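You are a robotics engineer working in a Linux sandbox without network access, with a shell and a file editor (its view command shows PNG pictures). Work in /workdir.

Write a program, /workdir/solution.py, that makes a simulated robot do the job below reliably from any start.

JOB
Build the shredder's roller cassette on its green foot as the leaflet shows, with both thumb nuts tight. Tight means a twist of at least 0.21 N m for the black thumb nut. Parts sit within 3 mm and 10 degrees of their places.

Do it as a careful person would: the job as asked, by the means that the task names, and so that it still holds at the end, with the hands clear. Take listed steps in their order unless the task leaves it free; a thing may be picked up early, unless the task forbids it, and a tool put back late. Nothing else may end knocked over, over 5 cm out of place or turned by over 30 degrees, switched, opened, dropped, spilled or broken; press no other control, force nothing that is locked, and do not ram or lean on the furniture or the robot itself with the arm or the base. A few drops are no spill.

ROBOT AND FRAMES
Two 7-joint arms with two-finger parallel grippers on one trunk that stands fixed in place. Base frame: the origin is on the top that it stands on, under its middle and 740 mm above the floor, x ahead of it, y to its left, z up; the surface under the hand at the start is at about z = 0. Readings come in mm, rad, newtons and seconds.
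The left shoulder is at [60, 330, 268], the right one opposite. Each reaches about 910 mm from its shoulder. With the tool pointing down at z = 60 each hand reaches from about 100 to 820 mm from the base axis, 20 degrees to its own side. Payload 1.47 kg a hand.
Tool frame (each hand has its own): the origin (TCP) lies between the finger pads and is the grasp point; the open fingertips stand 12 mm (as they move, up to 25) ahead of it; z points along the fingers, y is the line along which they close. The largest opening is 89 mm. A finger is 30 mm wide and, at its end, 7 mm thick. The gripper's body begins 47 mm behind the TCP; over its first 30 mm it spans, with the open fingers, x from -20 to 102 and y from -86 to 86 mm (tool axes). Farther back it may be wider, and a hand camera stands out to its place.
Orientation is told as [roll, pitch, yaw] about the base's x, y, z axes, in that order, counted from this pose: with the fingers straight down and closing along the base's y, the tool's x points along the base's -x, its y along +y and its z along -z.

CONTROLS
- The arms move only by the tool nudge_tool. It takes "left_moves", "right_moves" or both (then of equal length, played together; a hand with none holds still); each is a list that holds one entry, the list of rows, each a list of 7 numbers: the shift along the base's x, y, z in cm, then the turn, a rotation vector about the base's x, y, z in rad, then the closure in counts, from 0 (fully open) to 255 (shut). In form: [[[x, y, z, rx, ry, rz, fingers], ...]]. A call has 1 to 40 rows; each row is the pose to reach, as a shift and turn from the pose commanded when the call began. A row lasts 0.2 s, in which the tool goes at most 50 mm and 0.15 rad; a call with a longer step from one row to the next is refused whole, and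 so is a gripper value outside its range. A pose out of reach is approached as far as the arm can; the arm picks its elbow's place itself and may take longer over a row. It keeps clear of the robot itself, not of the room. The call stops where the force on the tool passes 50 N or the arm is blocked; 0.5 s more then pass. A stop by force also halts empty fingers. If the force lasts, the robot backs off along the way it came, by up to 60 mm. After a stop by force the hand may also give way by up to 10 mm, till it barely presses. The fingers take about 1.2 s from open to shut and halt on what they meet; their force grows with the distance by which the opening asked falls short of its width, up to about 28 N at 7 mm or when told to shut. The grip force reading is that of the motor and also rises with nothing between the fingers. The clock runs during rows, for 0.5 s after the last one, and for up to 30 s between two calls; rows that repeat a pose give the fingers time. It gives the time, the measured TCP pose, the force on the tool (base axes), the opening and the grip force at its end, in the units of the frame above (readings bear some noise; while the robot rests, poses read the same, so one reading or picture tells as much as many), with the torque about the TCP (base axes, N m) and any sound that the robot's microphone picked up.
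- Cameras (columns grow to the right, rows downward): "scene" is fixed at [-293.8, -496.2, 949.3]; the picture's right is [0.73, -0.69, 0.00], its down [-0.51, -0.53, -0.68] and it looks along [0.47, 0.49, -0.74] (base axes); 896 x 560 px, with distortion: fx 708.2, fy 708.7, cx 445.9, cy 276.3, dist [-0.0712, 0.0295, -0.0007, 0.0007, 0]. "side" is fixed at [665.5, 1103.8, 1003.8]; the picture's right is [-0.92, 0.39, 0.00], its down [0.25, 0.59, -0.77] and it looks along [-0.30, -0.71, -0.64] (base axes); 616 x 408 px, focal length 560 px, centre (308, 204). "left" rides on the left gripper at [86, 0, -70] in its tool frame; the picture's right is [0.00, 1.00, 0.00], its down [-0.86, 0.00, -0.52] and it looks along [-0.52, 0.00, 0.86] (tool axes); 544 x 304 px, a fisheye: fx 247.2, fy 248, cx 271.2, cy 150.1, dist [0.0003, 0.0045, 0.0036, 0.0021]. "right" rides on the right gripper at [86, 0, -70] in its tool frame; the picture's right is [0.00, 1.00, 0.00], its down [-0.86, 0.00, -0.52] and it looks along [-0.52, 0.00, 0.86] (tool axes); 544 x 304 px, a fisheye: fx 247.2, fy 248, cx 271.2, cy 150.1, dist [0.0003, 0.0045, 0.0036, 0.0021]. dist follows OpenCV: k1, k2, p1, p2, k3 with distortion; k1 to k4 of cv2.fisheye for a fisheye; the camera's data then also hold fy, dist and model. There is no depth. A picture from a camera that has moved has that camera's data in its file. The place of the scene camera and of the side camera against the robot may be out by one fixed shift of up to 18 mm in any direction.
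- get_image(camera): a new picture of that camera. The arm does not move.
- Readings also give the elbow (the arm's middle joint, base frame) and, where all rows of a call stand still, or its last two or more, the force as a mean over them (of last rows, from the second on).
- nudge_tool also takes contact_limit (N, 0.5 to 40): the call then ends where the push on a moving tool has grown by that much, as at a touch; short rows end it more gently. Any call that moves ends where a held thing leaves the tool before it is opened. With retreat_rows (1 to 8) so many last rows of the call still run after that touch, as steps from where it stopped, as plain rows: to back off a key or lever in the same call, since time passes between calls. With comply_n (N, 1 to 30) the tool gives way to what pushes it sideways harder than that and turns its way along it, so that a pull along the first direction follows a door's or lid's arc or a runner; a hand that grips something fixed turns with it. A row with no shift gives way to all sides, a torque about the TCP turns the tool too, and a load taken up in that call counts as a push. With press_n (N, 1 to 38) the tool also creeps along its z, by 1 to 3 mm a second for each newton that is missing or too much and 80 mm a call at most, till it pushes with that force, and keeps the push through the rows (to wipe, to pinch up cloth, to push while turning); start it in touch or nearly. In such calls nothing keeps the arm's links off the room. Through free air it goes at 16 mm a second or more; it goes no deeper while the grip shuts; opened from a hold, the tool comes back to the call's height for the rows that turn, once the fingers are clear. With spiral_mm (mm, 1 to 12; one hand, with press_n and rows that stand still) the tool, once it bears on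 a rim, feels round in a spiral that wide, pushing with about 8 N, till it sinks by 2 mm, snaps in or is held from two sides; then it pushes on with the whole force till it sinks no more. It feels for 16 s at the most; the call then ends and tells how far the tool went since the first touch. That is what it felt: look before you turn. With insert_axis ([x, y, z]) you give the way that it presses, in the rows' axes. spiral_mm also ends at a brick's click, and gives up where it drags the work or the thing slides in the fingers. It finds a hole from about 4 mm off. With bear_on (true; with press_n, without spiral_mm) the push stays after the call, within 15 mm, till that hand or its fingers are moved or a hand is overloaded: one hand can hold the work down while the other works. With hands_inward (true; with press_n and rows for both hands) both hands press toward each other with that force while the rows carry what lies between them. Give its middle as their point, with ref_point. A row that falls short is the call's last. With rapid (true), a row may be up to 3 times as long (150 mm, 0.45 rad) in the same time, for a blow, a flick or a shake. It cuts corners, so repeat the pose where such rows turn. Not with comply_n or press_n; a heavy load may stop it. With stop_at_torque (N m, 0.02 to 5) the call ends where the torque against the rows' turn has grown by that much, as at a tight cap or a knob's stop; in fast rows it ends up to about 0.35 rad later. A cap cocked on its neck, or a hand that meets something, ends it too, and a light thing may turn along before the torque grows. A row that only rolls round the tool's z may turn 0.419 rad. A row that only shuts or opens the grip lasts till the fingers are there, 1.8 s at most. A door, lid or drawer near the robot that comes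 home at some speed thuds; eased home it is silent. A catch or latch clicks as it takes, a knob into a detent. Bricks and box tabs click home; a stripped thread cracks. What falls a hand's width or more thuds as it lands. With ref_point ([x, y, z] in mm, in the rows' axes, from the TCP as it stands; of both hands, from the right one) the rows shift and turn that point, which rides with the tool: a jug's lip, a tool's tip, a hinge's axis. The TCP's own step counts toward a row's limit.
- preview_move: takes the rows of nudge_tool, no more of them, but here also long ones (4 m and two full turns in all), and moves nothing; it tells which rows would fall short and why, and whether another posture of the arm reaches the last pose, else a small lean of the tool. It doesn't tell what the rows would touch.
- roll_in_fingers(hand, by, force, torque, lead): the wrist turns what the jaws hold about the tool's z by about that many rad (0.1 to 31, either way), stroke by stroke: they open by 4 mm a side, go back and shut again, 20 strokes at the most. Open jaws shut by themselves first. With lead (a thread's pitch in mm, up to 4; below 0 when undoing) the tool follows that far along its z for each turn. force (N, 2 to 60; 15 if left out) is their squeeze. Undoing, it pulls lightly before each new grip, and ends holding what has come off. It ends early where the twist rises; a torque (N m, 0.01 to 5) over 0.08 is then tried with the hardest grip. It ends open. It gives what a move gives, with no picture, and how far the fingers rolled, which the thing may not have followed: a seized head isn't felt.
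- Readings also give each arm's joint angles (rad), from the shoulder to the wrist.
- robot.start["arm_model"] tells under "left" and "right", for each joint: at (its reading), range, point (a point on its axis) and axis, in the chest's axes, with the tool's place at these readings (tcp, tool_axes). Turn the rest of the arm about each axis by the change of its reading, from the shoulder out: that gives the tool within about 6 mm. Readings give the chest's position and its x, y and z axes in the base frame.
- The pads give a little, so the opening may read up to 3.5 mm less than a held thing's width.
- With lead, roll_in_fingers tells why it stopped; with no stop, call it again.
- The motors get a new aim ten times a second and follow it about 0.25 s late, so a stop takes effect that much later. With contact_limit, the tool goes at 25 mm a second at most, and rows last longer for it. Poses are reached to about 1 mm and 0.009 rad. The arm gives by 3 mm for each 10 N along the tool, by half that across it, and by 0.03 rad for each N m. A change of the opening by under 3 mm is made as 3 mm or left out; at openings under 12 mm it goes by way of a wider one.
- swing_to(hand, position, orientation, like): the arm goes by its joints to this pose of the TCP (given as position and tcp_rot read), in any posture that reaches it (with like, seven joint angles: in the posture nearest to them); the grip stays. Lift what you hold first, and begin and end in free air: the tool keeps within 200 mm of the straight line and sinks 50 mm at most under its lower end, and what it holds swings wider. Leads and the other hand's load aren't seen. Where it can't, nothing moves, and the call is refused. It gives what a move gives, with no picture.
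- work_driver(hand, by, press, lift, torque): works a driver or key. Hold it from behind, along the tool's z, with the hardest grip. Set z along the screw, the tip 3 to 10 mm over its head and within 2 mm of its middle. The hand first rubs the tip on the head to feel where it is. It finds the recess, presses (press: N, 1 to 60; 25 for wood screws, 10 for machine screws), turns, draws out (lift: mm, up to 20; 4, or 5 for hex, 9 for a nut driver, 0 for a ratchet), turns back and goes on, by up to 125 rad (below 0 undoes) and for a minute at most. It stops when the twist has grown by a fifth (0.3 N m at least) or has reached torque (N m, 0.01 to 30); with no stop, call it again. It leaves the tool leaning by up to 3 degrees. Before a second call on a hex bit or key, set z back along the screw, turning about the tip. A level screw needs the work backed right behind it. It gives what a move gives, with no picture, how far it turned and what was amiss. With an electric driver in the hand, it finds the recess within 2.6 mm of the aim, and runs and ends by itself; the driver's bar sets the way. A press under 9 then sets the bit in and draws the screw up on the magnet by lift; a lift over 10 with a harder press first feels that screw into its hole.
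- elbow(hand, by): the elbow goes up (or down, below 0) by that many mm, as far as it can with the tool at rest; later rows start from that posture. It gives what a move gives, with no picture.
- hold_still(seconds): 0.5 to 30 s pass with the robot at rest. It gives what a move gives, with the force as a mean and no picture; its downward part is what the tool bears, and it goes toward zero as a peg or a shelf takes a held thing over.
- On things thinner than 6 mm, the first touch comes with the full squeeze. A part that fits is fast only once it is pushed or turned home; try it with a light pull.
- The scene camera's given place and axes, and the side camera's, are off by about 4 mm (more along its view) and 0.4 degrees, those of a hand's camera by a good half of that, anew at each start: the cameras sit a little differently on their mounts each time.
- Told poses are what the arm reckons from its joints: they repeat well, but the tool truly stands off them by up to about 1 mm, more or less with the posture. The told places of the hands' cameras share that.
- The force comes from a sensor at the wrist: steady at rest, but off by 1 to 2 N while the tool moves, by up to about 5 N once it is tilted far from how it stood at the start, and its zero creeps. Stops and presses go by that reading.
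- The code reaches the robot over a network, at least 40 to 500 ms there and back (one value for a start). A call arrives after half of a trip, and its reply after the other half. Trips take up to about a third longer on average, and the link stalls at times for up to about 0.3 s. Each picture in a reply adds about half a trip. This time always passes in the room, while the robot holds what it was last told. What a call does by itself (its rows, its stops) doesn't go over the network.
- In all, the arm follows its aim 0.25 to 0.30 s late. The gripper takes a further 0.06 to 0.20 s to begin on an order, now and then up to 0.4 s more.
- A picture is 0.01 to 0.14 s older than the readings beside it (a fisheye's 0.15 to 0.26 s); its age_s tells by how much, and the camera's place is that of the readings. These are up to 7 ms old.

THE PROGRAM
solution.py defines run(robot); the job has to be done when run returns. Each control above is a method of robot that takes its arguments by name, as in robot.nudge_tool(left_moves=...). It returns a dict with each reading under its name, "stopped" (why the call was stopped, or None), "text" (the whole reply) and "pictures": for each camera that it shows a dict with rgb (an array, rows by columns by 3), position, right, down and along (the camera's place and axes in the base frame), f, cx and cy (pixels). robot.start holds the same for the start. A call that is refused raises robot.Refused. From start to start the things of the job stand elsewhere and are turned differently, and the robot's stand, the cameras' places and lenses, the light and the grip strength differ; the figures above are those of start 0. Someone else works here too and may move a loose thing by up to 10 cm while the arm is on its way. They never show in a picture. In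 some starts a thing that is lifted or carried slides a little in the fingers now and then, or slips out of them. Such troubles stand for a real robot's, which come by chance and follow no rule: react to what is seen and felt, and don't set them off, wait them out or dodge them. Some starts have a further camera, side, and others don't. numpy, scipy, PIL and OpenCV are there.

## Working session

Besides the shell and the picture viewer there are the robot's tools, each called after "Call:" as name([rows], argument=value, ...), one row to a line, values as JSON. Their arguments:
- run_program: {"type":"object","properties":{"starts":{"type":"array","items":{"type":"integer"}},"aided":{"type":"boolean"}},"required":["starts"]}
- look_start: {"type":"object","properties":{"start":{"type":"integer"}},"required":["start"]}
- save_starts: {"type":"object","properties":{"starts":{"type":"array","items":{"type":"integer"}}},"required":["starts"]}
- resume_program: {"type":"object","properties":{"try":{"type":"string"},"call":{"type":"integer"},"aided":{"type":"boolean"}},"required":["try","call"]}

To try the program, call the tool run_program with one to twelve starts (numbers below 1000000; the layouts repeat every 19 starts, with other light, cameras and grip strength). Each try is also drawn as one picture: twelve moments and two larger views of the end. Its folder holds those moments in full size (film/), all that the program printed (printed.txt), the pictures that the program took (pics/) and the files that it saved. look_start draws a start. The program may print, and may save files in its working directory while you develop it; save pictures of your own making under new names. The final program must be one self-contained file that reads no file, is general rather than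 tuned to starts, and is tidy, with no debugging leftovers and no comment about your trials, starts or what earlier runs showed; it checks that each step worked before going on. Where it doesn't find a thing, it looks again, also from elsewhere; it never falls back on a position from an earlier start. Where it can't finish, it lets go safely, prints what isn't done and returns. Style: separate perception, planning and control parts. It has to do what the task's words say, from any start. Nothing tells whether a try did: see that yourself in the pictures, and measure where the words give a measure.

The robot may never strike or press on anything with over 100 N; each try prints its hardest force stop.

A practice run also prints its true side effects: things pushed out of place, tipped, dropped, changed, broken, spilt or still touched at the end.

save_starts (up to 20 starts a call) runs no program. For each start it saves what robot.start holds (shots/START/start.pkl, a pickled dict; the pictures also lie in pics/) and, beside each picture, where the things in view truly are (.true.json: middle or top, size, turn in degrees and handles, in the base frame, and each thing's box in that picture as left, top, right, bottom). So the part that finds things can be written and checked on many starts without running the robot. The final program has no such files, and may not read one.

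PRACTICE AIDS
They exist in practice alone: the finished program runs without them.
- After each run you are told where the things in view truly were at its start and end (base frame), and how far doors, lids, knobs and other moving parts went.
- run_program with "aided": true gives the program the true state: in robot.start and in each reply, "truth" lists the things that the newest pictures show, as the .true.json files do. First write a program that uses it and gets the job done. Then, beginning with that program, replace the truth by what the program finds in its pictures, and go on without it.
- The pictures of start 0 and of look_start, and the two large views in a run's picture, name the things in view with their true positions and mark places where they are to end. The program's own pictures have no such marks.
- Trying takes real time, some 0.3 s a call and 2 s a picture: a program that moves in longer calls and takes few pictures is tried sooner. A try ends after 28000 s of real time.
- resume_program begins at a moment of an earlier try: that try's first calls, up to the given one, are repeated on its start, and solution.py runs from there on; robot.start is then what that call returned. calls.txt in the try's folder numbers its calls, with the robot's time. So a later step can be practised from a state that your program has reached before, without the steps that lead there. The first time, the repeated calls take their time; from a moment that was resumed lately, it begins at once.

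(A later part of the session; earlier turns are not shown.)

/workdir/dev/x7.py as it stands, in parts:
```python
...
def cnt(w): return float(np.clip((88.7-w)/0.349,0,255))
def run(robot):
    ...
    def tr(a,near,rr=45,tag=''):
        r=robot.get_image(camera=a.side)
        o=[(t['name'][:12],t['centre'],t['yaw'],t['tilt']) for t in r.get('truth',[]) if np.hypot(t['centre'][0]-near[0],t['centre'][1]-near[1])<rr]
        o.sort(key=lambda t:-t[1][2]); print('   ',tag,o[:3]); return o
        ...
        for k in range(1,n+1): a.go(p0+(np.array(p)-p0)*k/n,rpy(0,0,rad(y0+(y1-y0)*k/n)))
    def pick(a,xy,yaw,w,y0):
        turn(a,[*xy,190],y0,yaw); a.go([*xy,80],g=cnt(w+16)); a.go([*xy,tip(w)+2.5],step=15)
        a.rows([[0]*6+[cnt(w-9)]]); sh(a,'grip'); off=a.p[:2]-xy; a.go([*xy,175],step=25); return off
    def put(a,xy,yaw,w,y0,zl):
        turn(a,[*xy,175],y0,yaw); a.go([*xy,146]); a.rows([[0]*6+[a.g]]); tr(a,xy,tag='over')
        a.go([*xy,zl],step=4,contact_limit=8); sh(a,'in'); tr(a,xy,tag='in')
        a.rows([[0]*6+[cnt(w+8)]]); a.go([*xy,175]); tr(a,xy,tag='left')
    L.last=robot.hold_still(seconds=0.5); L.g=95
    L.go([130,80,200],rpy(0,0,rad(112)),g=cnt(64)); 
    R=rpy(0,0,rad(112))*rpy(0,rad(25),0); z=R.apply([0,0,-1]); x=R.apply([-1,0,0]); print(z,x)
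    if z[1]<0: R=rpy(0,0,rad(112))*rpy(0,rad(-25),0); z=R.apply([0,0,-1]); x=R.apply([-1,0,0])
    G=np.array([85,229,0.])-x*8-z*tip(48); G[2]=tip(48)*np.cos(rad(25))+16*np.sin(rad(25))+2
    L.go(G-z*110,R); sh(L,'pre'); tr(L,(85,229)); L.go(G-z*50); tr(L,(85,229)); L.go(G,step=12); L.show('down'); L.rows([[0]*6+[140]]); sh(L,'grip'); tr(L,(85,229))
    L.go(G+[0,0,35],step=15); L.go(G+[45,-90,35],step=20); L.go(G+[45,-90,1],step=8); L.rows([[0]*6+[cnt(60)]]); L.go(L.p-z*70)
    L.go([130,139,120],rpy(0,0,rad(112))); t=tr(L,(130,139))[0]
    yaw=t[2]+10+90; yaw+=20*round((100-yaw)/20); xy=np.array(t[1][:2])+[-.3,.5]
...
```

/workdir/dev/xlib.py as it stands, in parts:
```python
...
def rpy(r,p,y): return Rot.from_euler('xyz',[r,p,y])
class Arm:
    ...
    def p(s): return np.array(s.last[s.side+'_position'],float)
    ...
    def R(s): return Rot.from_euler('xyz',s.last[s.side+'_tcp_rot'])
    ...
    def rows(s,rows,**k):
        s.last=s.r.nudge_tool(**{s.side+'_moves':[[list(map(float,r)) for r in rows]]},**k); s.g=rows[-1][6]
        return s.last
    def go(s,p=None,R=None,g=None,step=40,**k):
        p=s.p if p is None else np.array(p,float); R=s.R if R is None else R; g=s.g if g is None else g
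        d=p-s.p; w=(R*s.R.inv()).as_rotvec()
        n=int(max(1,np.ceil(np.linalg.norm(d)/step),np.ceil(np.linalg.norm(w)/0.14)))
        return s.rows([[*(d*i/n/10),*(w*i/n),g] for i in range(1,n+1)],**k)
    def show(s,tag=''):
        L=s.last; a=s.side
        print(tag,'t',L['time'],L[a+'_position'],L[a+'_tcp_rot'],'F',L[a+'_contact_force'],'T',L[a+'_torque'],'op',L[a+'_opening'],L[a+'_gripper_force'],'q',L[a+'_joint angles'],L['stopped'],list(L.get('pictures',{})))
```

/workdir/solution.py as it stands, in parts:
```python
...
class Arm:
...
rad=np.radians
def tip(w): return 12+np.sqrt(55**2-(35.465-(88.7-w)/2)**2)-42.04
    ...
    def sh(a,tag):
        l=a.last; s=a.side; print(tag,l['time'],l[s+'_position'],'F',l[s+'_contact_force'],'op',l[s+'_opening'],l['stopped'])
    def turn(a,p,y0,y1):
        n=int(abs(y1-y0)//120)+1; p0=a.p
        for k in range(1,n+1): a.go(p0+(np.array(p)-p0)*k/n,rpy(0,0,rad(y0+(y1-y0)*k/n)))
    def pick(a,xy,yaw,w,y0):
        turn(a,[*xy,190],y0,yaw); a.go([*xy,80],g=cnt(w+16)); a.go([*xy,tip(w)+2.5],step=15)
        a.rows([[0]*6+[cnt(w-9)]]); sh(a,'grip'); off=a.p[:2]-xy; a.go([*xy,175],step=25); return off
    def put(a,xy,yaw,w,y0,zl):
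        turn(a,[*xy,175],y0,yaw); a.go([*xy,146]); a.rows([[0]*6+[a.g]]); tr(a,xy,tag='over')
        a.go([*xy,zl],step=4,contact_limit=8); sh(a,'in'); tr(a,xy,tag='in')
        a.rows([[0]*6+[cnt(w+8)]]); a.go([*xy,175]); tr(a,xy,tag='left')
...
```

View /workdir/runs/008_start0/film.png

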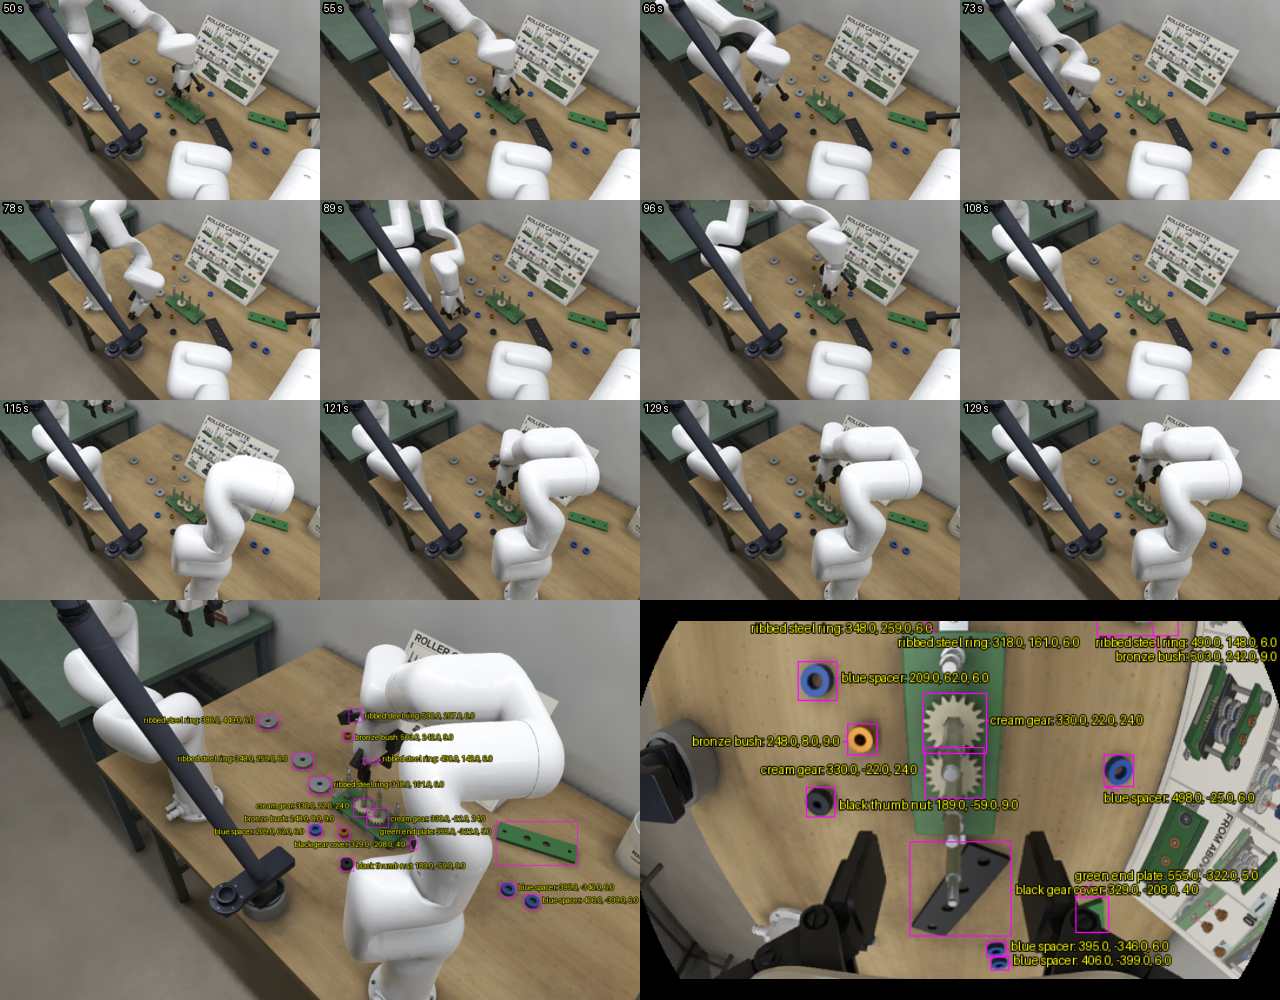

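```bash
cd /workdir; tail -22 runs/008_start0/calls.txt; ls runs/008_start0 runs/008_start0/film runs/008_start0/pics | tr '\n' ' '
```

```text
80 96.6 s get_image
81 101.0 s nudge_tool
82 101.2 s get_image
83 102.5 s nudge_tool
84 104.0 s nudge_tool
85 104.1 s get_image
86 107.9 s nudge_tool
87 110.7 s nudge_tool
88 112.0 s nudge_tool
89 113.5 s nudge_tool
90 115.0 s nudge_tool
91 117.2 s nudge_tool
92 119.3 s nudge_tool
93 120.2 s nudge_tool
94 121.1 s nudge_tool
95 121.2 s get_image
96 125.6 s nudge_tool
97 125.8 s get_image
98 127.2 s nudge_tool
99 128.5 s nudge_tool
100 128.6 s get_image
101 128.9 s get_image
runs/008_start0: calls.txt film film.png pics printed.txt solution.py  runs/008_start0/film: 00_50s.png 01_55s.png 02_66s.png 03_73s.png 04_78s.png 05_89s.png 06_96s.png 07_108s.png 08_115s.png 09_121s.png 10_129s.png 11_129s.png  runs/008_start0/pics: 067_left.json 067_left.png 072_left.json 072_left.png 074_left.json 074_left.png 078_left.json 078_left.png 086_left.json 086_left.png 094_left.json 094_left.png 099_left.json 099_left.png 102_left.json 102_left.png 105_left.json 105_left.png 118_right.json 118_right.png 120_right.json 120_right.png 124_right.json 124_right.png 125_scene.json 125_scene.png 
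```

```bash
cd /workdir; python3 - <<'E'
s=open('dev/x7.py').read()
head=s[:s.index('    L.last=robot.hold_still')]
open('dev/xh.py','w').write(head)
E
cat > dev/x8.py <<'E'
    a=Rr; a.last=robot.hold_still(seconds=0.5); a.g=cnt(45); a.show(); tr(a,(328,-205))
    for dz in (4,6,10,30):
        a.go(a.p+[0,0,dz],step=10); a.show(); tr(a,(328,-205))
    print(a.last['text'][:1500])
E
cat dev/xlib.py dev/xh.py dev/x8.py > solution.py
```

```text
(no output)
```

Call:
resume_program(try="runs/008_start0", call=90, aided=true)

```text
start 0: the program ran to its end; ended at 121 s after 10 calls; force stops 0; side effects: hw cover is still touched; picture: runs/009_start0/film.png
truly, at the start (base frame, mm): cream gear middle [85.0, 229.0, 6.0], turned -28.0 degrees; cream gear middle [221.0, 192.0, 6.0], turned 31.0 degrees; black gear cover middle [328.0, -205.0, 4.0], turned 63.0 degrees; ribbed steel ring middle [348.0, 259.0, 6.0], turned 106.0 degrees; blue spacer middle [406.0, -399.0, 6.0], turned 70.0 degrees; ribbed steel ring middle [490.0, 148.0, 6.0], turned -27.0 degrees; blue spacer middle [209.0, 62.0, 6.0], turned 166.0 degrees; ribbed steel ring middle [386.0, 449.0, 6.0], turned 128.0 degrees; blue spacer middle [498.0, -25.0, 6.0], turned 37.0 degrees; ribbed steel ring middle [318.0, 161.0, 6.0], turned 164.0 degrees; blue spacer middle [395.0, -346.0, 6.0], turned -3.0 degrees; ribbed steel ring middle [590.0, 297.0, 6.0], turned -157.0 degrees; blue spacer middle [184.0, -322.0, 6.0], turned -58.0 degrees; green end plate middle [555.0, -322.0, 5.0], turned -67.0 degrees; bronze bush middle [248.0, 8.0, 9.0], turned 155.0 degrees; bronze bush middle [503.0, 242.0, 9.0], turned 34.0 degrees
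truly, at the end (base frame, mm): cream gear middle [330.0, -22.0, 24.0], turned -21.0 degrees; cream gear middle [330.0, 22.0, 24.0], turned 30.0 degrees; black gear cover middle [328.0, -206.0, 54.0], turned 63.0 degrees; ribbed steel ring middle [348.0, 259.0, 6.0], turned 106.0 degrees; blue spacer middle [406.0, -399.0, 6.0], turned 70.0 degrees; ribbed steel ring middle [490.0, 148.0, 6.0], turned -27.0 degrees; blue spacer middle [209.0, 62.0, 6.0], turned 166.0 degrees; ribbed steel ring middle [386.0, 449.0, 6.0], turned 128.0 degrees; blue spacer middle [498.0, -25.0, 6.0], turned 37.0 degrees; ribbed steel ring middle [318.0, 161.0, 6.0], turned 164.0 degrees; blue spacer middle [395.0, -346.0, 6.0], turned -3.0 degrees; ribbed steel ring middle [590.0, 297.0, 6.0], turned -157.0 degrees; blue spacer middle [184.0, -322.0, 6.0], turned -58.0 degrees; green end plate middle [555.0, -322.0, 5.0], turned -67.0 degrees; bronze bush middle [248.0, 8.0, 9.0], turned 155.0 degrees; bronze bush middle [503.0, 242.0, 9.0], turned 34.0 degrees
 t 116.0 [328.6, -204.0, 23.8] [0.002, -0.002, -2.04] F [-0.1, 0.6, 0.4] T [-0.01, -0.08, -0.02] op 54.1 24.5 q [0.738, -0.087, -0.319, 2.866, -0.086, 0.36, -0.6] None []
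     [('black gear c', [328.0, -205.0, 4.0], 63.0, 0)]
 t 117.2 [328.4, -204.0, 27.8] [0.002, -0.002, -2.04] F [-0.3, 0.5, -1.0] T [-0.08, -0.05, 0.0] op 54.1 24.7 q [0.735, -0.106, -0.318, 2.866, -0.098, 0.377, -0.593] None []
     [('black gear c', [328.0, -205.0, 8.0], 63.0, 0)]
 t 118.3 [328.1, -204.1, 34.1] [0.002, -0.002, -2.04] F [-0.1, 0.4, -0.7] T [-0.06, -0.02, -0.01] op 54.1 24.1 q [0.728, -0.134, -0.314, 2.866, -0.112, 0.407, -0.583] None []
     [('black gear c', [328.0, -205.0, 14.0], 63.0, 0)]
 t 119.5 [329.1, -204.7, 44.3] [0.002, -0.002, -2.04] F [-0.4, 0.5, -0.9] T [-0.07, -0.08, 0.0] op 54.1 24.6 q [0.716, -0.178, -0.309, 2.861, -0.129, 0.454, -0.572] None []
     [('black gear c', [328.0, -206.0, 24.0], 63.0, 0)]
 t 121.0 [328.5, -204.1, 74.1] [0.002, -0.002, -2.039] F [-0.3, 0.4, -0.7] T [-0.07, -0.06, 0.0] op 54.1 24.8 q [0.698, -0.3, -0.288, 2.843, -0.155, 0.592, -0.55] None []
     [('black gear c', [328.0, -206.0, 54.0], 63.0, 0)]
time: 121.0
left_position: [270.5, 539.7, 330.0]
left_tcp_rot: [0.003, 0.005, 1.569]
left_contact_force: [-0.2, -0.1, -0.4]
left_torque: [0.0, -0.04, 0.01]
left_opening: 55.9
left_gripper_force: 0.1
left_joint angles: [1.363, -1.684, -0.536, 2.119, -0.958, 2.478, -0.988]
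left_elbow: [25.0, 624.8, 280.0]
right_position: [328.5, -204.1, 74.1]
right_tcp_rot: [0.002, -0.002, -2.039]
right_contact_force: [-0.3, 0.4, -0.7]
right_torque: [-0.07, -0.06, 0.0]
right_opening: 54.1
right_gripper_force: 24.8
right_joint angles: [0.698, -0.3, -0.288, 2.843, -0.155, 0.592, -0.55]
right_elbow: [40.0, -366.1, 562.9]
right joints allow a turn about the tool's z of: [4.538, -3.142]
chest position: [-0.0, -0.1, 268.2]
chest axes: [[1.0, 0.0, 0.0], [0.0, 1.0, 0.0], [0.0, 0.0, 1.0]]
```

```bash
cd /workdir; cat > dev/x8.py <<'E'
    a=Rr; a.g=cnt(45); a.show()
    a.go([328.9,-204.4,175],step=25); a.show(); tr(a,(328,-205)); print(a.last['text'][:100],'...',a.last['text'][-250:])
    turn(a,[330.9,0.8,175],-117,-90); a.show(); print(a.last['text'][:100],'...',a.last['text'][-250:]); tr(a,(330,0))
E
cat dev/xlib.py dev/xh.py dev/x8.py > solution.py
```

```text
(no output)
```

Call:
resume_program(try="runs/008_start0", call=90, aided=true)

```text
start 0: the program ran to its end; ended at 120 s after 4 calls; force stops 0; side effects: hw cover is still touched; picture: runs/010_start0/film.png
truly, at the start (base frame, mm): cream gear middle [85.0, 229.0, 6.0], turned -28.0 degrees; cream gear middle [221.0, 192.0, 6.0], turned 31.0 degrees; black gear cover middle [328.0, -205.0, 4.0], turned 63.0 degrees; ribbed steel ring middle [348.0, 259.0, 6.0], turned 106.0 degrees; blue spacer middle [406.0, -399.0, 6.0], turned 70.0 degrees; ribbed steel ring middle [490.0, 148.0, 6.0], turned -27.0 degrees; blue spacer middle [209.0, 62.0, 6.0], turned 166.0 degrees; ribbed steel ring middle [386.0, 449.0, 6.0], turned 128.0 degrees; blue spacer middle [498.0, -25.0, 6.0], turned 37.0 degrees; ribbed steel ring middle [318.0, 161.0, 6.0], turned 164.0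 degrees; blue spacer middle [395.0, -346.0, 6.0], turned -3.0 degrees; ribbed steel ring middle [590.0, 297.0, 6.0], turned -157.0 degrees; blue spacer middle [184.0, -322.0, 6.0], turned -58.0 degrees; green end plate middle [555.0, -322.0, 5.0], turned -67.0 degrees; bronze bush middle [248.0, 8.0, 9.0], turned 155.0 degrees; bronze bush middle [503.0, 242.0, 9.0], turned 34.0 degrees
truly, at the end (base frame, mm): cream gear middle [330.0, -22.0, 24.0], turned -21.0 degrees; cream gear middle [330.0, 22.0, 24.0], turned 30.0 degrees; black gear cover middle [330.0, 0.0, 154.0], turned 90.0 degrees; ribbed steel ring middle [348.0, 259.0, 6.0], turned 106.0 degrees; blue spacer middle [406.0, -399.0, 6.0], turned 70.0 degrees; ribbed steel ring middle [490.0, 148.0, 6.0], turned -27.0 degrees; blue spacer middle [209.0, 62.0, 6.0], turned 166.0 degrees; ribbed steel ring middle [386.0, 449.0, 6.0], turned 128.0 degrees; blue spacer middle [498.0, -25.0, 6.0], turned 37.0 degrees; ribbed steel ring middle [318.0, 161.0, 6.0], turned 164.0 degrees; blue spacer middle [395.0, -346.0, 6.0], turned -3.0 degrees; ribbed steel ring middle [590.0, 297.0, 6.0], turned -157.0 degrees; blue spacer middle [184.0, -322.0, 6.0], turned -58.0 degrees; green end plate middle [555.0, -322.0, 5.0], turned -67.0 degrees; bronze bush middle [248.0, 8.0, 9.0], turned 155.0 degrees; bronze bush middle [503.0, 242.0, 9.0], turned 34.0 degrees
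 t 114.9 [328.6, -204.0, 23.8] [0.002, -0.002, -2.039] F [-0.4, 0.4, 0.4] T [-0.12, -0.01, -0.01] op 54.1 25.0 q [0.738, -0.087, -0.319, 2.866, -0.086, 0.36, -0.6] None []
 t 117.0 [328.4, -204.9, 175.9] [0.002, -0.004, -2.039] F [-0.3, 0.5, -1.0] T [-0.09, -0.05, 0.0] op 54.1 24.0 q [0.703, -0.567, -0.255, 2.698, -0.164, 1.005, -0.525] None []
     [('black gear c', [328.0, -206.0, 156.0], 63.0, 0)]
time: 117.0
left_position: [270.5, 539.7, 330.0]
left_tcp_rot: [0.003, 0.005, 1.571]
left_contact_fo ... 03, -0.567, -0.255, 2.698, -0.164, 1.005, -0.525]
right_elbow: [-18.9, -414.1, 542.0]
right joints allow a turn about the tool's z of: [4.538, -3.316]
chest position: [-0.0, -0.1, 268.2]
chest axes: [[1.0, 0.0, 0.0], [0.0, 1.0, 0.0], [0.0, 0.0, 1.0]]
 t 119.2 [330.8, 1.4, 174.6] [-0.003, 0.005, -1.574] F [-0.2, -0.1, -0.6] T [-0.01, -0.04, -0.01] op 54.1 24.7 q [0.965, -0.075, -0.08, 2.286, 0.0, 0.927, -0.682] None []
time: 119.2
left_position: [270.4, 539.8, 330.0]
left_tcp_rot: [0.003, 0.005, 1.571]
left_contact_fo ... , -0.075, -0.08, 2.286, 0.0, 0.927, -0.682]
right_elbow: [81.1, -307.0, 564.0]
right joints allow a turn about the tool's z of: [3.665, -2.269]
chest position: [-0.0, -0.0, 268.2]
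chest axes: [[1.0, 0.0001, 0.0], [-0.0001, 1.0, 0.0], [0.0, 0.0, 1.0]]
     [('black gear c', [330.0, 0.0, 154.0], 90.0, 0), ('cream gear', [330.0, -22.0, 24.0], -21.0, 0), ('cream gear', [330.0, 22.0, 24.0], 30.0, 0)]
```

```bash
cd /workdir; tail -3 runs/010_start0/calls.txt; python3 - <<'E'
s=open('dev/xlib.py').read()
s=s.replace("s.g=rows[-1][6]\n","s.g=rows[-1][6]\n        if s.last['stopped']: print('  STOP',s.last['stopped'],s.p,s.F)\n        for l in s.last['text'].split('\\n'):\n            if 'sound' in l or 'heard' in l: print('  ',l)\n")
open('dev/xlib.py','w').write(s)
E
cat > dev/x8.py <<'E'
    Rr.last=robot.hold_still(seconds=0.5); Rr.g=cnt(45)
    put(Rr,np.array([330.9,0.8]),-90,54,-90,76)
    rings=[(348,259,106),(490,148,-27),(386,449,128),(318,161,164),(590,297,-157)]
    sp=[(406,-399,-60),(209,62,-90),(498,-25,-90),(395,-346,-60),(290,-322,0)]
    def park(a):
        sg=1 if a is L else -1
        a.go([*a.p[:2],200]); a.go([270,sg*540,330],rpy(0,0,rad(90*sg))); L.last=Rr.last=a.last
    for k in range(2):
        park(Rr)
        x,y,h=rings[k]; s=1 if k%2==0 else -1; tgt=30 if s>0 else 40
        yaw=90+h-tgt; yaw+=60*round((90-yaw)/60)
        L.go([330,300,250])
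        pick(L,np.array([x-.3,y+.7]),yaw,55,90); t=tr(L,(x,y))[0]
        y2=yaw+(tgt-t[2]); y2+=60*round((90-y2)/60); print('yaw',yaw,y2)
        put(L,np.array([329.7,.8+22*s]),y2,55,yaw,max(76,39+11*k+tip(55)+3))
        park(L); Rr.go([330,-300,250])
        x,y,yaw=sp[k]
        pick(Rr,np.array([x+.9,y+.8]),yaw,29,-90)
        put(Rr,np.array([330.9,.8-22*s]),-90,29,yaw,max(76,39+11*k+tip(29)+3))
    robot.get_image(camera='scene')
E
cat dev/xlib.py dev/xh.py dev/x8.py > solution.py
```

```text
92 117.1 s get_image
93 119.2 s nudge_tool
94 119.4 s get_image
```

Call:
resume_program(try="runs/010_start0", call=94, aided=true)

```text
start 0: the program ran to its end; ended at 245 s after 81 calls; force stops 0; side effects: none; picture: runs/011_start0/film.png
truly, at the start (base frame, mm): cream gear middle [85.0, 229.0, 6.0], turned -28.0 degrees; cream gear middle [221.0, 192.0, 6.0], turned 31.0 degrees; black gear cover middle [328.0, -205.0, 4.0], turned 63.0 degrees; ribbed steel ring middle [348.0, 259.0, 6.0], turned 106.0 degrees; blue spacer middle [406.0, -399.0, 6.0], turned 70.0 degrees; ribbed steel ring middle [490.0, 148.0, 6.0], turned -27.0 degrees; blue spacer middle [209.0, 62.0, 6.0], turned 166.0 degrees; ribbed steel ring middle [386.0, 449.0, 6.0], turned 128.0 degrees; blue spacer middle [498.0, -25.0, 6.0], turned 37.0 degrees; ribbed steel ring middle [318.0, 161.0, 6.0], turned 164.0 degrees; blue spacer middle [395.0, -346.0, 6.0], turned -3.0 degrees; ribbed steel ring middle [590.0, 297.0, 6.0], turned -157.0 degrees; blue spacer middle [184.0, -322.0, 6.0], turned -58.0 degrees; green end plate middle [555.0, -322.0, 5.0], turned -67.0 degrees; bronze bush middle [248.0, 8.0, 9.0], turned 155.0 degrees; bronze bush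 middle [503.0, 242.0, 9.0], turned 34.0 degrees
truly, at the end (base frame, mm): cream gear middle [330.0, -22.0, 24.0], turned -21.0 degrees; cream gear middle [330.0, 22.0, 24.0], turned 30.0 degrees; black gear cover middle [330.0, 0.0, 35.0], turned 90.0 degrees; ribbed steel ring middle [330.0, 22.0, 45.0], turned 90.0 degrees; blue spacer middle [330.0, -21.0, 45.0], turned 42.0 degrees; ribbed steel ring middle [330.0, -22.0, 56.0], turned -20.0 degrees; blue spacer middle [331.0, 23.0, 56.0], turned 165.0 degrees; ribbed steel ring middle [386.0, 449.0, 6.0], turned 128.0 degrees; blue spacer middle [498.0, -25.0, 6.0], turned 37.0 degrees; ribbed steel ring middle [318.0, 161.0, 6.0], turned 164.0 degrees; blue spacer middle [395.0, -346.0, 6.0], turned -3.0 degrees; ribbed steel ring middle [590.0, 297.0, 6.0], turned -157.0 degrees; blue spacer middle [184.0, -322.0, 6.0], turned -58.0 degrees; green end plate middle [555.0, -322.0, 5.0], turned -67.0 degrees; bronze bush middle [248.0, 8.0, 9.0], turned 155.0 degrees; bronze bush middle [503.0, 242.0, 9.0], turned 34.0 degrees
0, 0)]
grip 143.4 [347.7, 259.4, 23.9] F [-0.5, 0.3, -0.1] op 54.7 None
     [('ribbed steel', [348.0, 260.0, 156.0], 106.0, 0)]
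yaw 106 90.0
    over [('ribbed steel', [330.0, 23.0, 128.0], 90.0, 0), ('black gear c', [330.0, 0.0, 35.0], 90.0, 0), ('cream gear', [330.0, -22.0, 24.0], -21.0, 0)]
in 154.3 [329.6, 22.8, 75.8] F [-0.3, 0.2, -1.9] op 54.7 None
    in [('ribbed steel', [330.0, 22.0, 58.0], 90.0, 0), ('black gear c', [330.0, 0.0, 35.0], 90.0, 0), ('cream gear', [330.0, -22.0, 24.0], -21.0, 0)]
    left [('ribbed steel', [330.0, 22.0, 45.0], 90.0, 0), ('black gear c', [330.0, 0.0, 35.0], 90.0, 0), ('cream gear', [330.0, -22.0, 24.0], -21.0, 0)]
grip 171.1 [406.5, -397.7, 26.6] F [0.1, 0.3, 0.3] op 29.6 None
    over [('blue spacer', [331.0, -23.0, 125.0], 40.0, 0), ('ribbed steel', [330.0, 22.0, 45.0], 90.0, 0), ('black gear c', [330.0, 0.0, 35.0], 90.0, 0)]
in 183.1 [330.5, -21.3, 75.9] F [-0.2, 0.5, 0.3] op 29.6 None
    in [('blue spacer', [330.0, -22.0, 55.0], 40.0, 1), ('ribbed steel', [330.0, 22.0, 45.0], 90.0, 0), ('black gear c', [330.0, 0.0, 35.0], 90.0, 0)]
    left [('ribbed steel', [330.0, 22.0, 45.0], 90.0, 0), ('blue spacer', [330.0, -22.0, 45.0], 42.0, 0), ('black gear c', [330.0, 0.0, 35.0], 90.0, 0)]
grip 201.6 [489.7, 148.6, 24.7] F [-0.2, 0.2, 0.0] op 55.3 None
     [('ribbed steel', [489.0, 148.0, 156.0], -27.0, 0)]
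yaw 83 90.0
    over [('ribbed steel', [330.0, -22.0, 127.0], -20.0, 0), ('ribbed steel', [330.0, 22.0, 45.0], 90.0, 0), ('blue spacer', [330.0, -22.0, 45.0], 42.0, 0)]
in 212.2 [330.0, -21.4, 75.9] F [0.7, -0.6, -2.2] op 55.3 None
    in [('ribbed steel', [330.0, -22.0, 57.0], -20.0, 0), ('ribbed steel', [330.0, 22.0, 45.0], 90.0, 0), ('blue spacer', [330.0, -22.0, 45.0], 42.0, 0)]
    left [('ribbed steel', [330.0, -22.0, 56.0], -20.0, 0), ('ribbed steel', [330.0, 22.0, 45.0], 90.0, 0), ('blue spacer', [330.0, -21.0, 45.0], 42.0, 0)]
grip 230.4 [210.5, 63.0, 26.9] F [-0.1, 0.1, 0.1] op 29.2 None
    over [('blue spacer', [330.0, 23.0, 125.0], 165.0, 0), ('ribbed steel', [330.0, -22.0, 56.0], -20.0, 0), ('ribbed steel', [330.0, 22.0, 45.0], 90.0, 0)]
in 241.1 [331.1, 23.2, 77.2] F [-0.1, 0.0, 0.1] op 29.2 None
    in [('ribbed steel', [330.0, -22.0, 56.0], -20.0, 0), ('blue spacer', [331.0, 23.0, 56.0], 166.0, 1), ('ribbed steel', [330.0, 22.0, 45.0], 90.0, 0)]
    left [('ribbed steel', [330.0, -22.0, 56.0], -20.0, 0), ('blue spacer', [331.0, 23.0, 56.0], 165.0, 0), ('ribbed steel', [330.0, 22.0, 45.0], 90.0, 0)]
```

```bash
cd /workdir; tail -1 runs/011_start0/calls.txt; cat > dev/x8.py <<'E'
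    Rr.last=L.last=robot.hold_still(seconds=0.5); Rr.g=cnt(37); L.g=cnt(63)
    rings=[(348,259,106),(490,148,-27),(386,449,128),(318,161,164),(590,297,-157)]
    sp=[(406,-399,-60),(209,62,-90),(498,-25,-120),(395,-346,-60),(184,-322,-178)]
    def park(a):
        sg=1 if a is L else -1
        a.go([*a.p[:2],200]); a.go([270,sg*540,330],rpy(0,0,rad(90*sg))); L.last=Rr.last=a.last
    for k in range(2,5):
        park(Rr)
        x,y,h=rings[k]; s=1 if k%2==0 else -1; tgt=30 if s>0 else 40
        yaw=90+h-tgt; yaw+=60*round((90-yaw)/60)
        L.go([330,300,250])
        pick(L,np.array([x-.3,y+.7]),yaw,55,90); t=tr(L,(x,y))[0]
        y2=yaw+(tgt-t[2]); y2+=60*round((90-y2)/60)
        put(L,np.array([329.7,.8+22*s]),y2,55,yaw,max(76,39+11*k+tip(55)+3))
        park(L); Rr.go([330,-300,250])
        x,y,yaw=sp[k]
        if k==4:
            a=Rr; a.go([330,-322,200],rpy(0,0,rad(-178)),g=cnt(45)); R=rpy(0,0,rad(-178))*rpy(0,rad(-25),0); z=R.apply([0,0,-1]); xx=R.apply([-1,0,0])
            G=np.array([x+.9,y+.8,0.])-xx*8-z*tip(29); G[2]=tip(29)*np.cos(rad(25))+16*np.sin(rad(25))+2
            a.go(G-z*110,R); a.go(G-z*50); a.go(G,step=12); a.rows([[0]*6+[cnt(20)]]); a.go(G+[0,0,30],step=15); a.go(G+[110,0,30],step=20); a.go(G+[110,0,1],step=8); a.rows([[0]*6+[cnt(45)]]); a.go(a.p-z*70)
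            a.go([294,-322,120],rpy(0,0,rad(-90))); x,y,_=tr(a,(294,-322))[0][1]; yaw=-90
        pick(Rr,np.array([x+.9,y+.8]),yaw,29,-90)
        put(Rr,np.array([330.9,.8-22*s]),-90,29,yaw,max(76,39+11*k+tip(29)+3))
    pick(Rr,np.array([555.9,-321.2]),-67,50,-90); tr(Rr,(555,-322))
    put(Rr,np.array([330.9,0.8]),-90,50,-67,97+tip(50)+3)
    pick(Rr,np.array([248.9,8.8]),-90,24,-90)
    put(Rr,np.array([330.9,22.8]),-90,24,-90,97+tip(24)+3)
    park(Rr); L.go([330,300,250])
    pick(L,np.array([502.7,242.7]),90,24,90)
    put(L,np.array([329.7,-21.2]),90,24,90,97+tip(24)+3)
    robot.get_image(camera='scene')
E
cat dev/xlib.py dev/xh.py dev/x8.py > solution.py
```

```text
175 244.6 s get_image
```

Call:
resume_program(try="runs/011_start0", call=175, aided=true)

```text
start 0: the program ran to its end; ended at 486 s after 165 calls; force stops 1, the hardest at 50 N; side effects: none; picture: runs/012_start0/film.png
truly, at the start (base frame, mm): cream gear middle [85.0, 229.0, 6.0], turned -28.0 degrees; cream gear middle [221.0, 192.0, 6.0], turned 31.0 degrees; black gear cover middle [328.0, -205.0, 4.0], turned 63.0 degrees; ribbed steel ring middle [348.0, 259.0, 6.0], turned 106.0 degrees; blue spacer middle [406.0, -399.0, 6.0], turned 70.0 degrees; ribbed steel ring middle [490.0, 148.0, 6.0], turned -27.0 degrees; blue spacer middle [209.0, 62.0, 6.0], turned 166.0 degrees; ribbed steel ring middle [386.0, 449.0, 6.0], turned 128.0 degrees; blue spacer middle [498.0, -25.0, 6.0], turned 37.0 degrees; ribbed steel ring middle [318.0, 161.0, 6.0], turned 164.0 degrees; blue spacer middle [395.0, -346.0, 6.0], turned -3.0 degrees; ribbed steel ring middle [590.0, 297.0, 6.0], turned -157.0 degrees; blue spacer middle [184.0, -322.0, 6.0],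 turned -58.0 degrees; green end plate middle [555.0, -322.0, 5.0], turned -67.0 degrees; bronze bush middle [248.0, 8.0, 9.0], turned 155.0 degrees; bronze bush middle [503.0, 242.0, 9.0], turned 34.0 degrees
truly, at the end (base frame, mm): cream gear middle [330.0, -22.0, 24.0], turned -21.0 degrees; cream gear middle [330.0, 22.0, 24.0], turned 30.0 degrees; black gear cover middle [330.0, 0.0, 35.0], turned 90.0 degrees; ribbed steel ring middle [330.0, 22.0, 45.0], turned 90.0 degrees; blue spacer middle [330.0, -21.0, 45.0], turned 42.0 degrees; ribbed steel ring middle [330.0, -22.0, 56.0], turned -20.0 degrees; blue spacer middle [331.0, 23.0, 56.0], turned 165.0 degrees; ribbed steel ring middle [330.0, 22.0, 67.0], turned 149.0 degrees; blue spacer middle [330.0, -22.0, 67.0], turned 66.0 degrees; ribbed steel ring middle [318.0, 161.0, 6.0], turned 164.0 degrees; blue spacer middle [330.0, 22.0, 78.0], turned -31.0 degrees; ribbed steel ring middle [330.0, 22.0, 89.0], turned -150.0 degrees; blue spacer middle [330.0, -22.0, 78.0], turned -61.0 degrees; green end plate middle [330.0, 0.0, 101.0], turned -90.0 degrees; bronze bush middle [248.0, 8.0, 9.0], turned 155.0 degrees; bronze bush middle [330.0, -22.0, 106.0], turned 31.0 degrees
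.0, 0)]
in 443.0 [330.5, 0.6, 122.1] F [-2.3, -1.7, -0.8] op 50.0 None
    in [('green end pl', [330.0, 0.0, 102.0], -90.0, 0), ('ribbed steel', [330.0, 22.0, 89.0], -150.0, 0), ('blue spacer', [330.0, 22.0, 78.0], -31.0, 0)]
    left [('green end pl', [330.0, 0.0, 101.0], -90.0, 0), ('ribbed steel', [330.0, 22.0, 89.0], -150.0, 0), ('blue spacer', [330.0, 22.0, 78.0], -31.0, 0)]
  STOP stopped in row 3 (right hand): the force on the tool passed its limit at 50 N (the readings are from after the stop); the commanded pose is now the measured one [248.8   9.2  68.7] [-1.   0.3  1.4]
grip 451.0 [248.7, 9.2, 68.8] F [0.2, 0.3, 0.1] op 15.6 None
    over [('green end pl', [330.0, 0.0, 101.0], -90.0, 0), ('ribbed steel', [330.0, 22.0, 89.0], -150.0, 0), ('blue spacer', [330.0, 22.0, 78.0], -31.0, 0)]
  STOP stopped in row 6 (right hand): the force on the tool changed by as much as was asked; the commanded pose now lies on the row's line, as far along as the tool got [331.5  22.5 131.3] [0.1 0.1 1.2]
in 458.0 [331.5, 22.5, 131.3] F [0.1, 0.1, 1.2] op 15.6 stopped in row 6 (right hand): the force on the tool changed by as much as was asked; the commanded pose now lies on the row's line, as far along as the tool got
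    in [('green end pl', [330.0, 0.0, 101.0], -90.0, 0), ('ribbed steel', [330.0, 22.0, 89.0], -150.0, 0), ('blue spacer', [330.0, 22.0, 78.0], -31.0, 0)]
    left [('green end pl', [330.0, 0.0, 101.0], -90.0, 0), ('ribbed steel', [330.0, 22.0, 89.0], -150.0, 0), ('blue spacer', [330.0, 22.0, 78.0], -31.0, 0)]
grip 474.3 [503.0, 242.8, 28.1] F [-0.1, -0.1, 0.5] op 23.6 None
    over [('bronze bush', [329.0, -22.0, 128.0], 34.0, 0), ('green end pl', [330.0, 0.0, 101.0], -90.0, 0), ('ribbed steel', [330.0, 22.0, 89.0], -150.0, 0)]
  STOP stopped in row 6 (left hand): the force on the tool changed by as much as was asked; the commanded pose now lies on the row's line, as far along as the tool got [330.  -21.5 131.8] [-0.4  0.1  0.9]
in 482.6 [330.0, -21.5, 131.8] F [-0.4, 0.1, 0.9] op 23.6 stopped in row 6 (left hand): the force on the tool changed by as much as was asked; the commanded pose now lies on the row's line, as far along as the tool got
    in [('bronze bush', [330.0, -22.0, 113.0], 35.0, 0), ('green end pl', [330.0, 0.0, 101.0], -90.0, 0), ('ribbed steel', [330.0, 22.0, 89.0], -150.0, 0)]
    left [('bronze bush', [330.0, -22.0, 106.0], 31.0, 0), ('green end pl', [330.0, 0.0, 101.0], -90.0, 0), ('ribbed steel', [330.0, 22.0, 89.0], -150.0, 0)]
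```

```bash
cd /workdir; grep -v '^ *\(over\|in \[\|left\)' runs/012_start0/printed.txt | cut -c1-200 | head -32; tail -1 runs/012_start0/calls.txt; ls runs/012_start0/pics | grep png | tr '\n' ' '
```

```text
grip 260.2 [385.8, 448.9, 24.7] F [-0.1, 0.5, -0.2] op 54.7 None
     [('ribbed steel', [385.0, 448.0, 156.0], 128.0, 0)]
  STOP stopped in row 16 (left hand): the force on the tool changed by as much as was asked; the commanded pose now lies on the row's line, as far along as the tool got [330.2  22.7  91.2] [-0.1  0.1 
in 271.6 [330.2, 22.7, 91.2] F [-0.1, 0.1, -2.2] op 54.7 stopped in row 16 (left hand): the force on the tool changed by as much as was asked; the commanded pose now lies on the row's line, as far alo
grip 290.3 [499.9, -24.3, 27.8] F [-0.1, 0.3, 0.3] op 29.6 None
  STOP stopped in row 9 (right hand): the force on the tool changed by as much as was asked; the commanded pose now lies on the row's line, as far along as the tool got [331.2 -20.9 119.1] [-0.2  1.  
in 298.4 [331.2, -20.9, 119.1] F [-0.2, 1.0, 0.3] op 29.6 stopped in row 9 (right hand): the force on the tool changed by as much as was asked; the commanded pose now lies on the row's line, as far al
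grip 313.6 [321.1, 152.5, 42.0] F [-0.1, -8.6, 37.1] op 46.4 None
     [('ribbed steel', [318.0, 161.0, 6.0], 164.0, 0)]
in 322.8 [330.2, -21.0, 97.1] F [0.1, 0.1, -0.1] op 46.4 None
grip 339.7 [396.0, -344.6, 27.2] F [0.2, 0.5, 0.2] op 29.2 None
in 350.2 [330.7, 22.6, 99.3] F [-0.1, 0.2, -0.2] op 29.2 None
grip 368.4 [588.9, 297.7, 24.0] F [0.1, 0.1, 0.3] op 54.7 None
     [('ribbed steel', [590.0, 296.0, 157.0], -157.0, 0)]
in 378.2 [329.9, 23.3, 107.6] F [0.4, -0.7, -1.9] op 54.7 None
     [('blue spacer', [294.0, -321.0, 6.0], -58.0, 0)]
grip 413.7 [294.9, -320.2, 26.8] F [-0.3, 0.5, 0.1] op 29.2 None
in 423.9 [331.3, -21.4, 110.3] F [-0.1, 0.5, 0.1] op 29.2 None
grip 433.9 [555.9, -321.5, 24.9] F [-0.1, 0.7, -0.2] op 50.0 None
     [('green end pl', [556.0, -321.0, 155.0], -67.0, 0)]
in 443.0 [330.5, 0.6, 122.1] F [-2.3, -1.7, -0.8] op 50.0 None
  STOP stopped in row 3 (right hand): the force on the tool passed its limit at 50 N (the readings are from after the stop); the commanded pose is now the measured one [248.8   9.2  68.7] [-1.   0.3  
grip 451.0 [248.7, 9.2, 68.8] F [0.2, 0.3, 0.1] op 15.6 None
  STOP stopped in row 6 (right hand): the force on the tool changed by as much as was asked; the commanded pose now lies on the row's line, as far along as the tool got [331.5  22.5 131.3] [0.1 0.1 1.
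in 458.0 [331.5, 22.5, 131.3] F [0.1, 0.1, 1.2] op 15.6 stopped in row 6 (right hand): the force on the tool changed by as much as was asked; the commanded pose now lies on the row's line, as far alon
grip 474.3 [503.0, 242.8, 28.1] F [-0.1, -0.1, 0.5] op 23.6 None
  STOP stopped in row 6 (left hand): the force on the tool changed by as much as was asked; the commanded pose now lies on the row's line, as far along as the tool got [330.  -21.5 131.8] [-0.4  0.1  
in 482.6 [330.0, -21.5, 131.8] F [-0.4, 0.1, 0.9] op 23.6 stopped in row 6 (left hand): the force on the tool changed by as much as was asked; the commanded pose now lies on the row's line, as far alo
340 485.5 s get_image
213_scene.png 224_left.png 228_left.png 231_left.png 234_left.png 247_right.png 249_right.png 252_right.png 262_left.png 267_left.png 269_left.png 272_left.png 285_right.png 287_right.png 290_right.png 300_left.png 304_left.png 307_left.png 310_left.png 326_right.png 336_right.png 338_right.png 341_right.png 347_right.png 351_right.png 354_right.png 357_right.png 366_right.png 368_right.png 371_right.png 384_left.png 386_left.png 389_left.png 390_scene.png 
```

View /workdir/runs/012_start0/film.png

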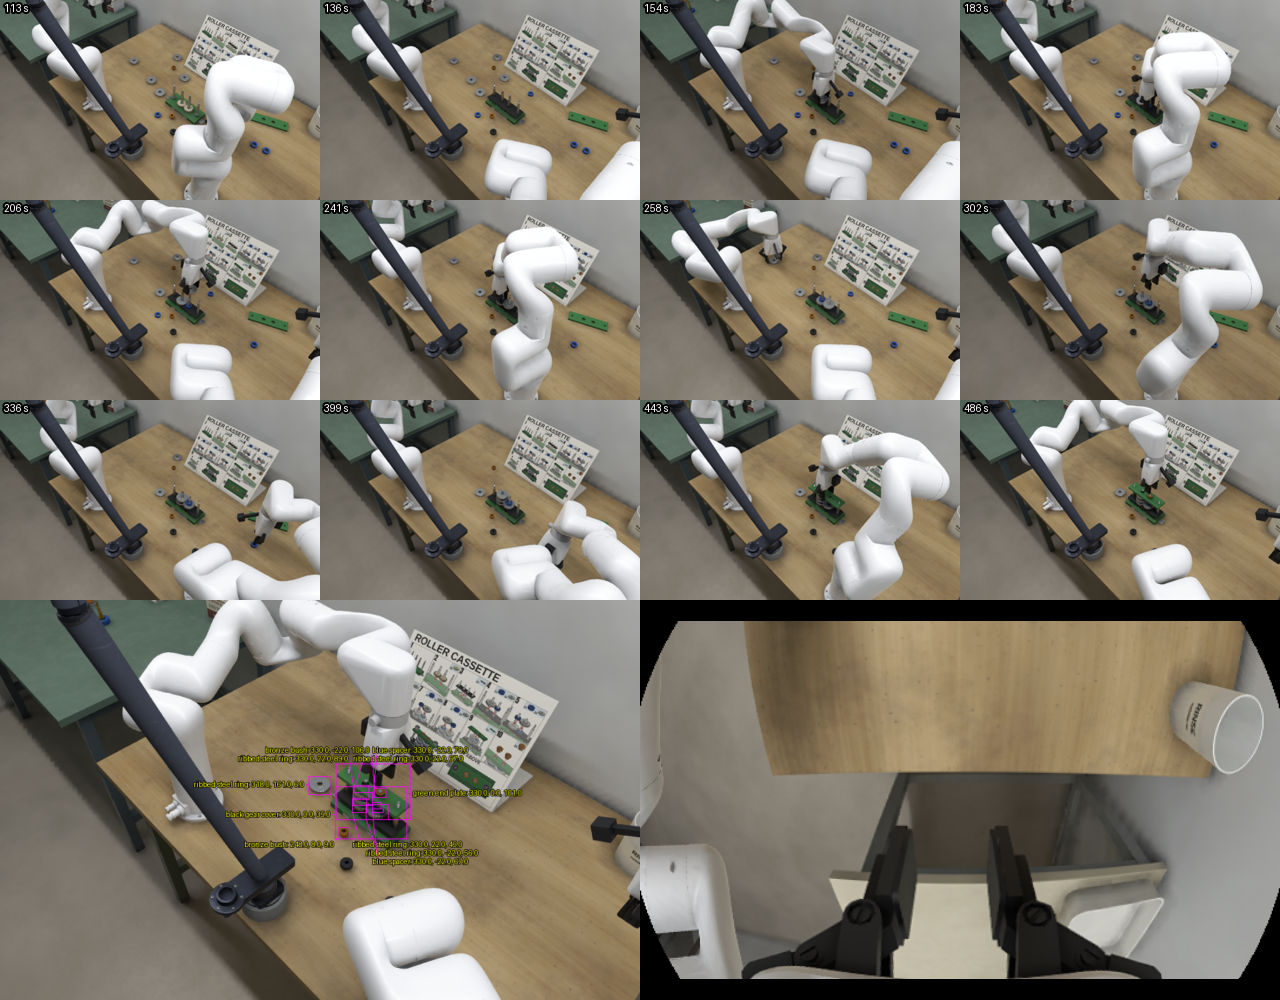

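```bash
cd /workdir
cat > dev/x8.py <<'E'
    Rr.last=L.last=robot.hold_still(seconds=0.5); L.g=cnt(45); a=L
    def short(): print('    ',[l for l in a.last['text'].split('\n') if not re.match('left_|right_|chest|right j|time',l)])
    a.go([189,-59,190]); a.go([188.7,-58.3,75]); a.rows([[0]*6+[a.g]]); tr(a,(189,-59))
    a.go([188.7,-58.3,tip(29)+6],step=15); a.rows([[0]*6+[cnt(18)]]); sh(a,'grip'); tr(a,(189,-59))
    a.go([188.7,-58.3,175],step=25); a.go([329.7,-74.2,175]); a.go([329.7,-74.2,158]); a.rows([[0]*6+[a.g]]); tr(a,(330,-75))
    a.go([329.7,-74.2,125],step=2,contact_limit=5); a.show('in'); tr(a,(330,-75))
    a.last=robot.hold_still(seconds=.5); a.show()
    a.rows([[0]*6+[a.g]]*5,press_n=4); a.show('press'); short()
    for k in range(4):
        a.last=robot.roll_in_fingers(hand='left',by=6.3,lead=1.25,torque=0.25); a.show('roll'); short(); tr(a,(330,-75))
E
(echo "import re"; cat dev/xlib.py dev/xh.py dev/x8.py) > solution.py
```

```text
(no output)
```

Call:
resume_program(try="runs/012_start0", call=340, aided=true)

```text
start 0: the program ran to its end; ended at 628 s after 25 calls; force stops 1, the hardest at 57 N; side effects: none; picture: runs/013_start0/film.png
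truly, at the start (base frame, mm): cream gear middle [85.0, 229.0, 6.0], turned -28.0 degrees; cream gear middle [221.0, 192.0, 6.0], turned 31.0 degrees; black gear cover middle [328.0, -205.0, 4.0], turned 63.0 degrees; ribbed steel ring middle [348.0, 259.0, 6.0], turned 106.0 degrees; blue spacer middle [406.0, -399.0, 6.0], turned 70.0 degrees; ribbed steel ring middle [490.0, 148.0, 6.0], turned -27.0 degrees; blue spacer middle [209.0, 62.0, 6.0], turned 166.0 degrees; ribbed steel ring middle [386.0, 449.0, 6.0], turned 128.0 degrees; blue spacer middle [498.0, -25.0, 6.0], turned 37.0 degrees; ribbed steel ring middle [318.0, 161.0, 6.0], turned 164.0 degrees; blue spacer middle [395.0, -346.0, 6.0], turned -3.0 degrees; ribbed steel ring middle [590.0, 297.0, 6.0], turned -157.0 degrees; blue spacer middle [184.0, -322.0, 6.0], turned -58.0 degrees; green end plate middle [555.0, -322.0, 5.0], turned -67.0 degrees; bronze bush middle [248.0, 8.0, 9.0], turned 155.0 degrees; bronze bush middle [503.0, 242.0, 9.0], turned 34.0 degrees
truly, at the end (base frame, mm): 
     []
grip 498.8 [189.1, -58.3, 30.0] F [-0.3, 0.0, 0.2] op 28.1 None
     []
     []
  STOP stopped in row 7 (left hand): the force on the tool changed by as much as was asked; the commanded pose now lies on the row's line, as far along as the tool got [330.9 -74.1 148.3] [-0.9  0.1 -0.5]
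in t 508.3 [330.9, -74.1, 148.3] [0.007, 0.004, 1.568] F [-0.9, 0.1, -0.5] T [0.01, -0.08, 0.01] op 27.5 26.3 q [2.901, -1.353, -1.368, 1.991, -1.283, 1.658, 0.211] stopped in row 7 (left hand): the force on the tool changed by as much as was asked; the commanded pose now lies on the row's line, as far along as the tool got []
     []
 t 509.8 [330.8, -74.3, 148.5] [0.005, 0.004, 1.567] F [-0.4, 0.2, -0.6] T [-0.03, -0.06, 0.01] op 27.5 25.4 q [2.899, -1.353, -1.367, 1.991, -1.283, 1.658, 0.211] None []
press t 511.4 [330.1, -74.2, 143.9] [0.007, 0.003, 1.566] F [-0.6, 1.5, 3.8] T [0.05, 0.03, -0.01] op 27.5 25.6 q [2.897, -1.356, -1.375, 1.998, -1.288, 1.649, 0.211] None []
     ["left joints allow a turn about the tool's z of: [3.316, -3.316]", 'stops so far: 1, the hardest at 57 N']
roll t 540.2 [330.0, -73.9, 142.9] [0.007, 0.005, 1.553] F [-0.4, 0.1, 0.1] T [-0.03, -0.07, 0.01] op 42.0 0.1 q [2.854, -0.764, -1.665, 2.051, -0.84, 1.164, -0.023] None []
     ['stops so far: 1, the hardest at 57 N', 'fingers rolled: 6.301', 'strokes: 4']
     []
roll t 569.4 [329.8, -74.6, 142.6] [0.01, 0.012, 1.537] F [-0.3, 0.1, 0.3] T [-0.01, -0.04, 0.01] op 42.0 0.1 q [2.882, -0.604, -1.758, 2.072, -0.679, 1.051, -0.143] None []
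     ['stops so far: 1, the hardest at 57 N', 'fingers rolled: 6.301', 'strokes: 4']
     []
roll t 598.7 [329.8, -75.2, 141.2] [0.011, 0.018, 1.513] F [-0.3, -0.1, 0.2] T [0.02, -0.06, 0.02] op 42.0 0.1 q [2.892, -0.562, -1.787, 2.082, -0.637, 1.016, -0.195] None []
     ['stops so far: 1, the hardest at 57 N', 'fingers rolled: 6.301', 'strokes: 4']
     []
roll t 628.0 [329.8, -74.5, 140.9] [0.017, 0.03, 1.496] F [-0.2, 0.2, 0.3] T [-0.03, -0.02, 0.02] op 42.0 0.0 q [2.882, -0.553, -1.789, 2.091, -0.618, 0.997, -0.23] None []
     ['stops so far: 1, the hardest at 57 N', 'fingers rolled: 6.301', 'strokes: 4']
     []
```

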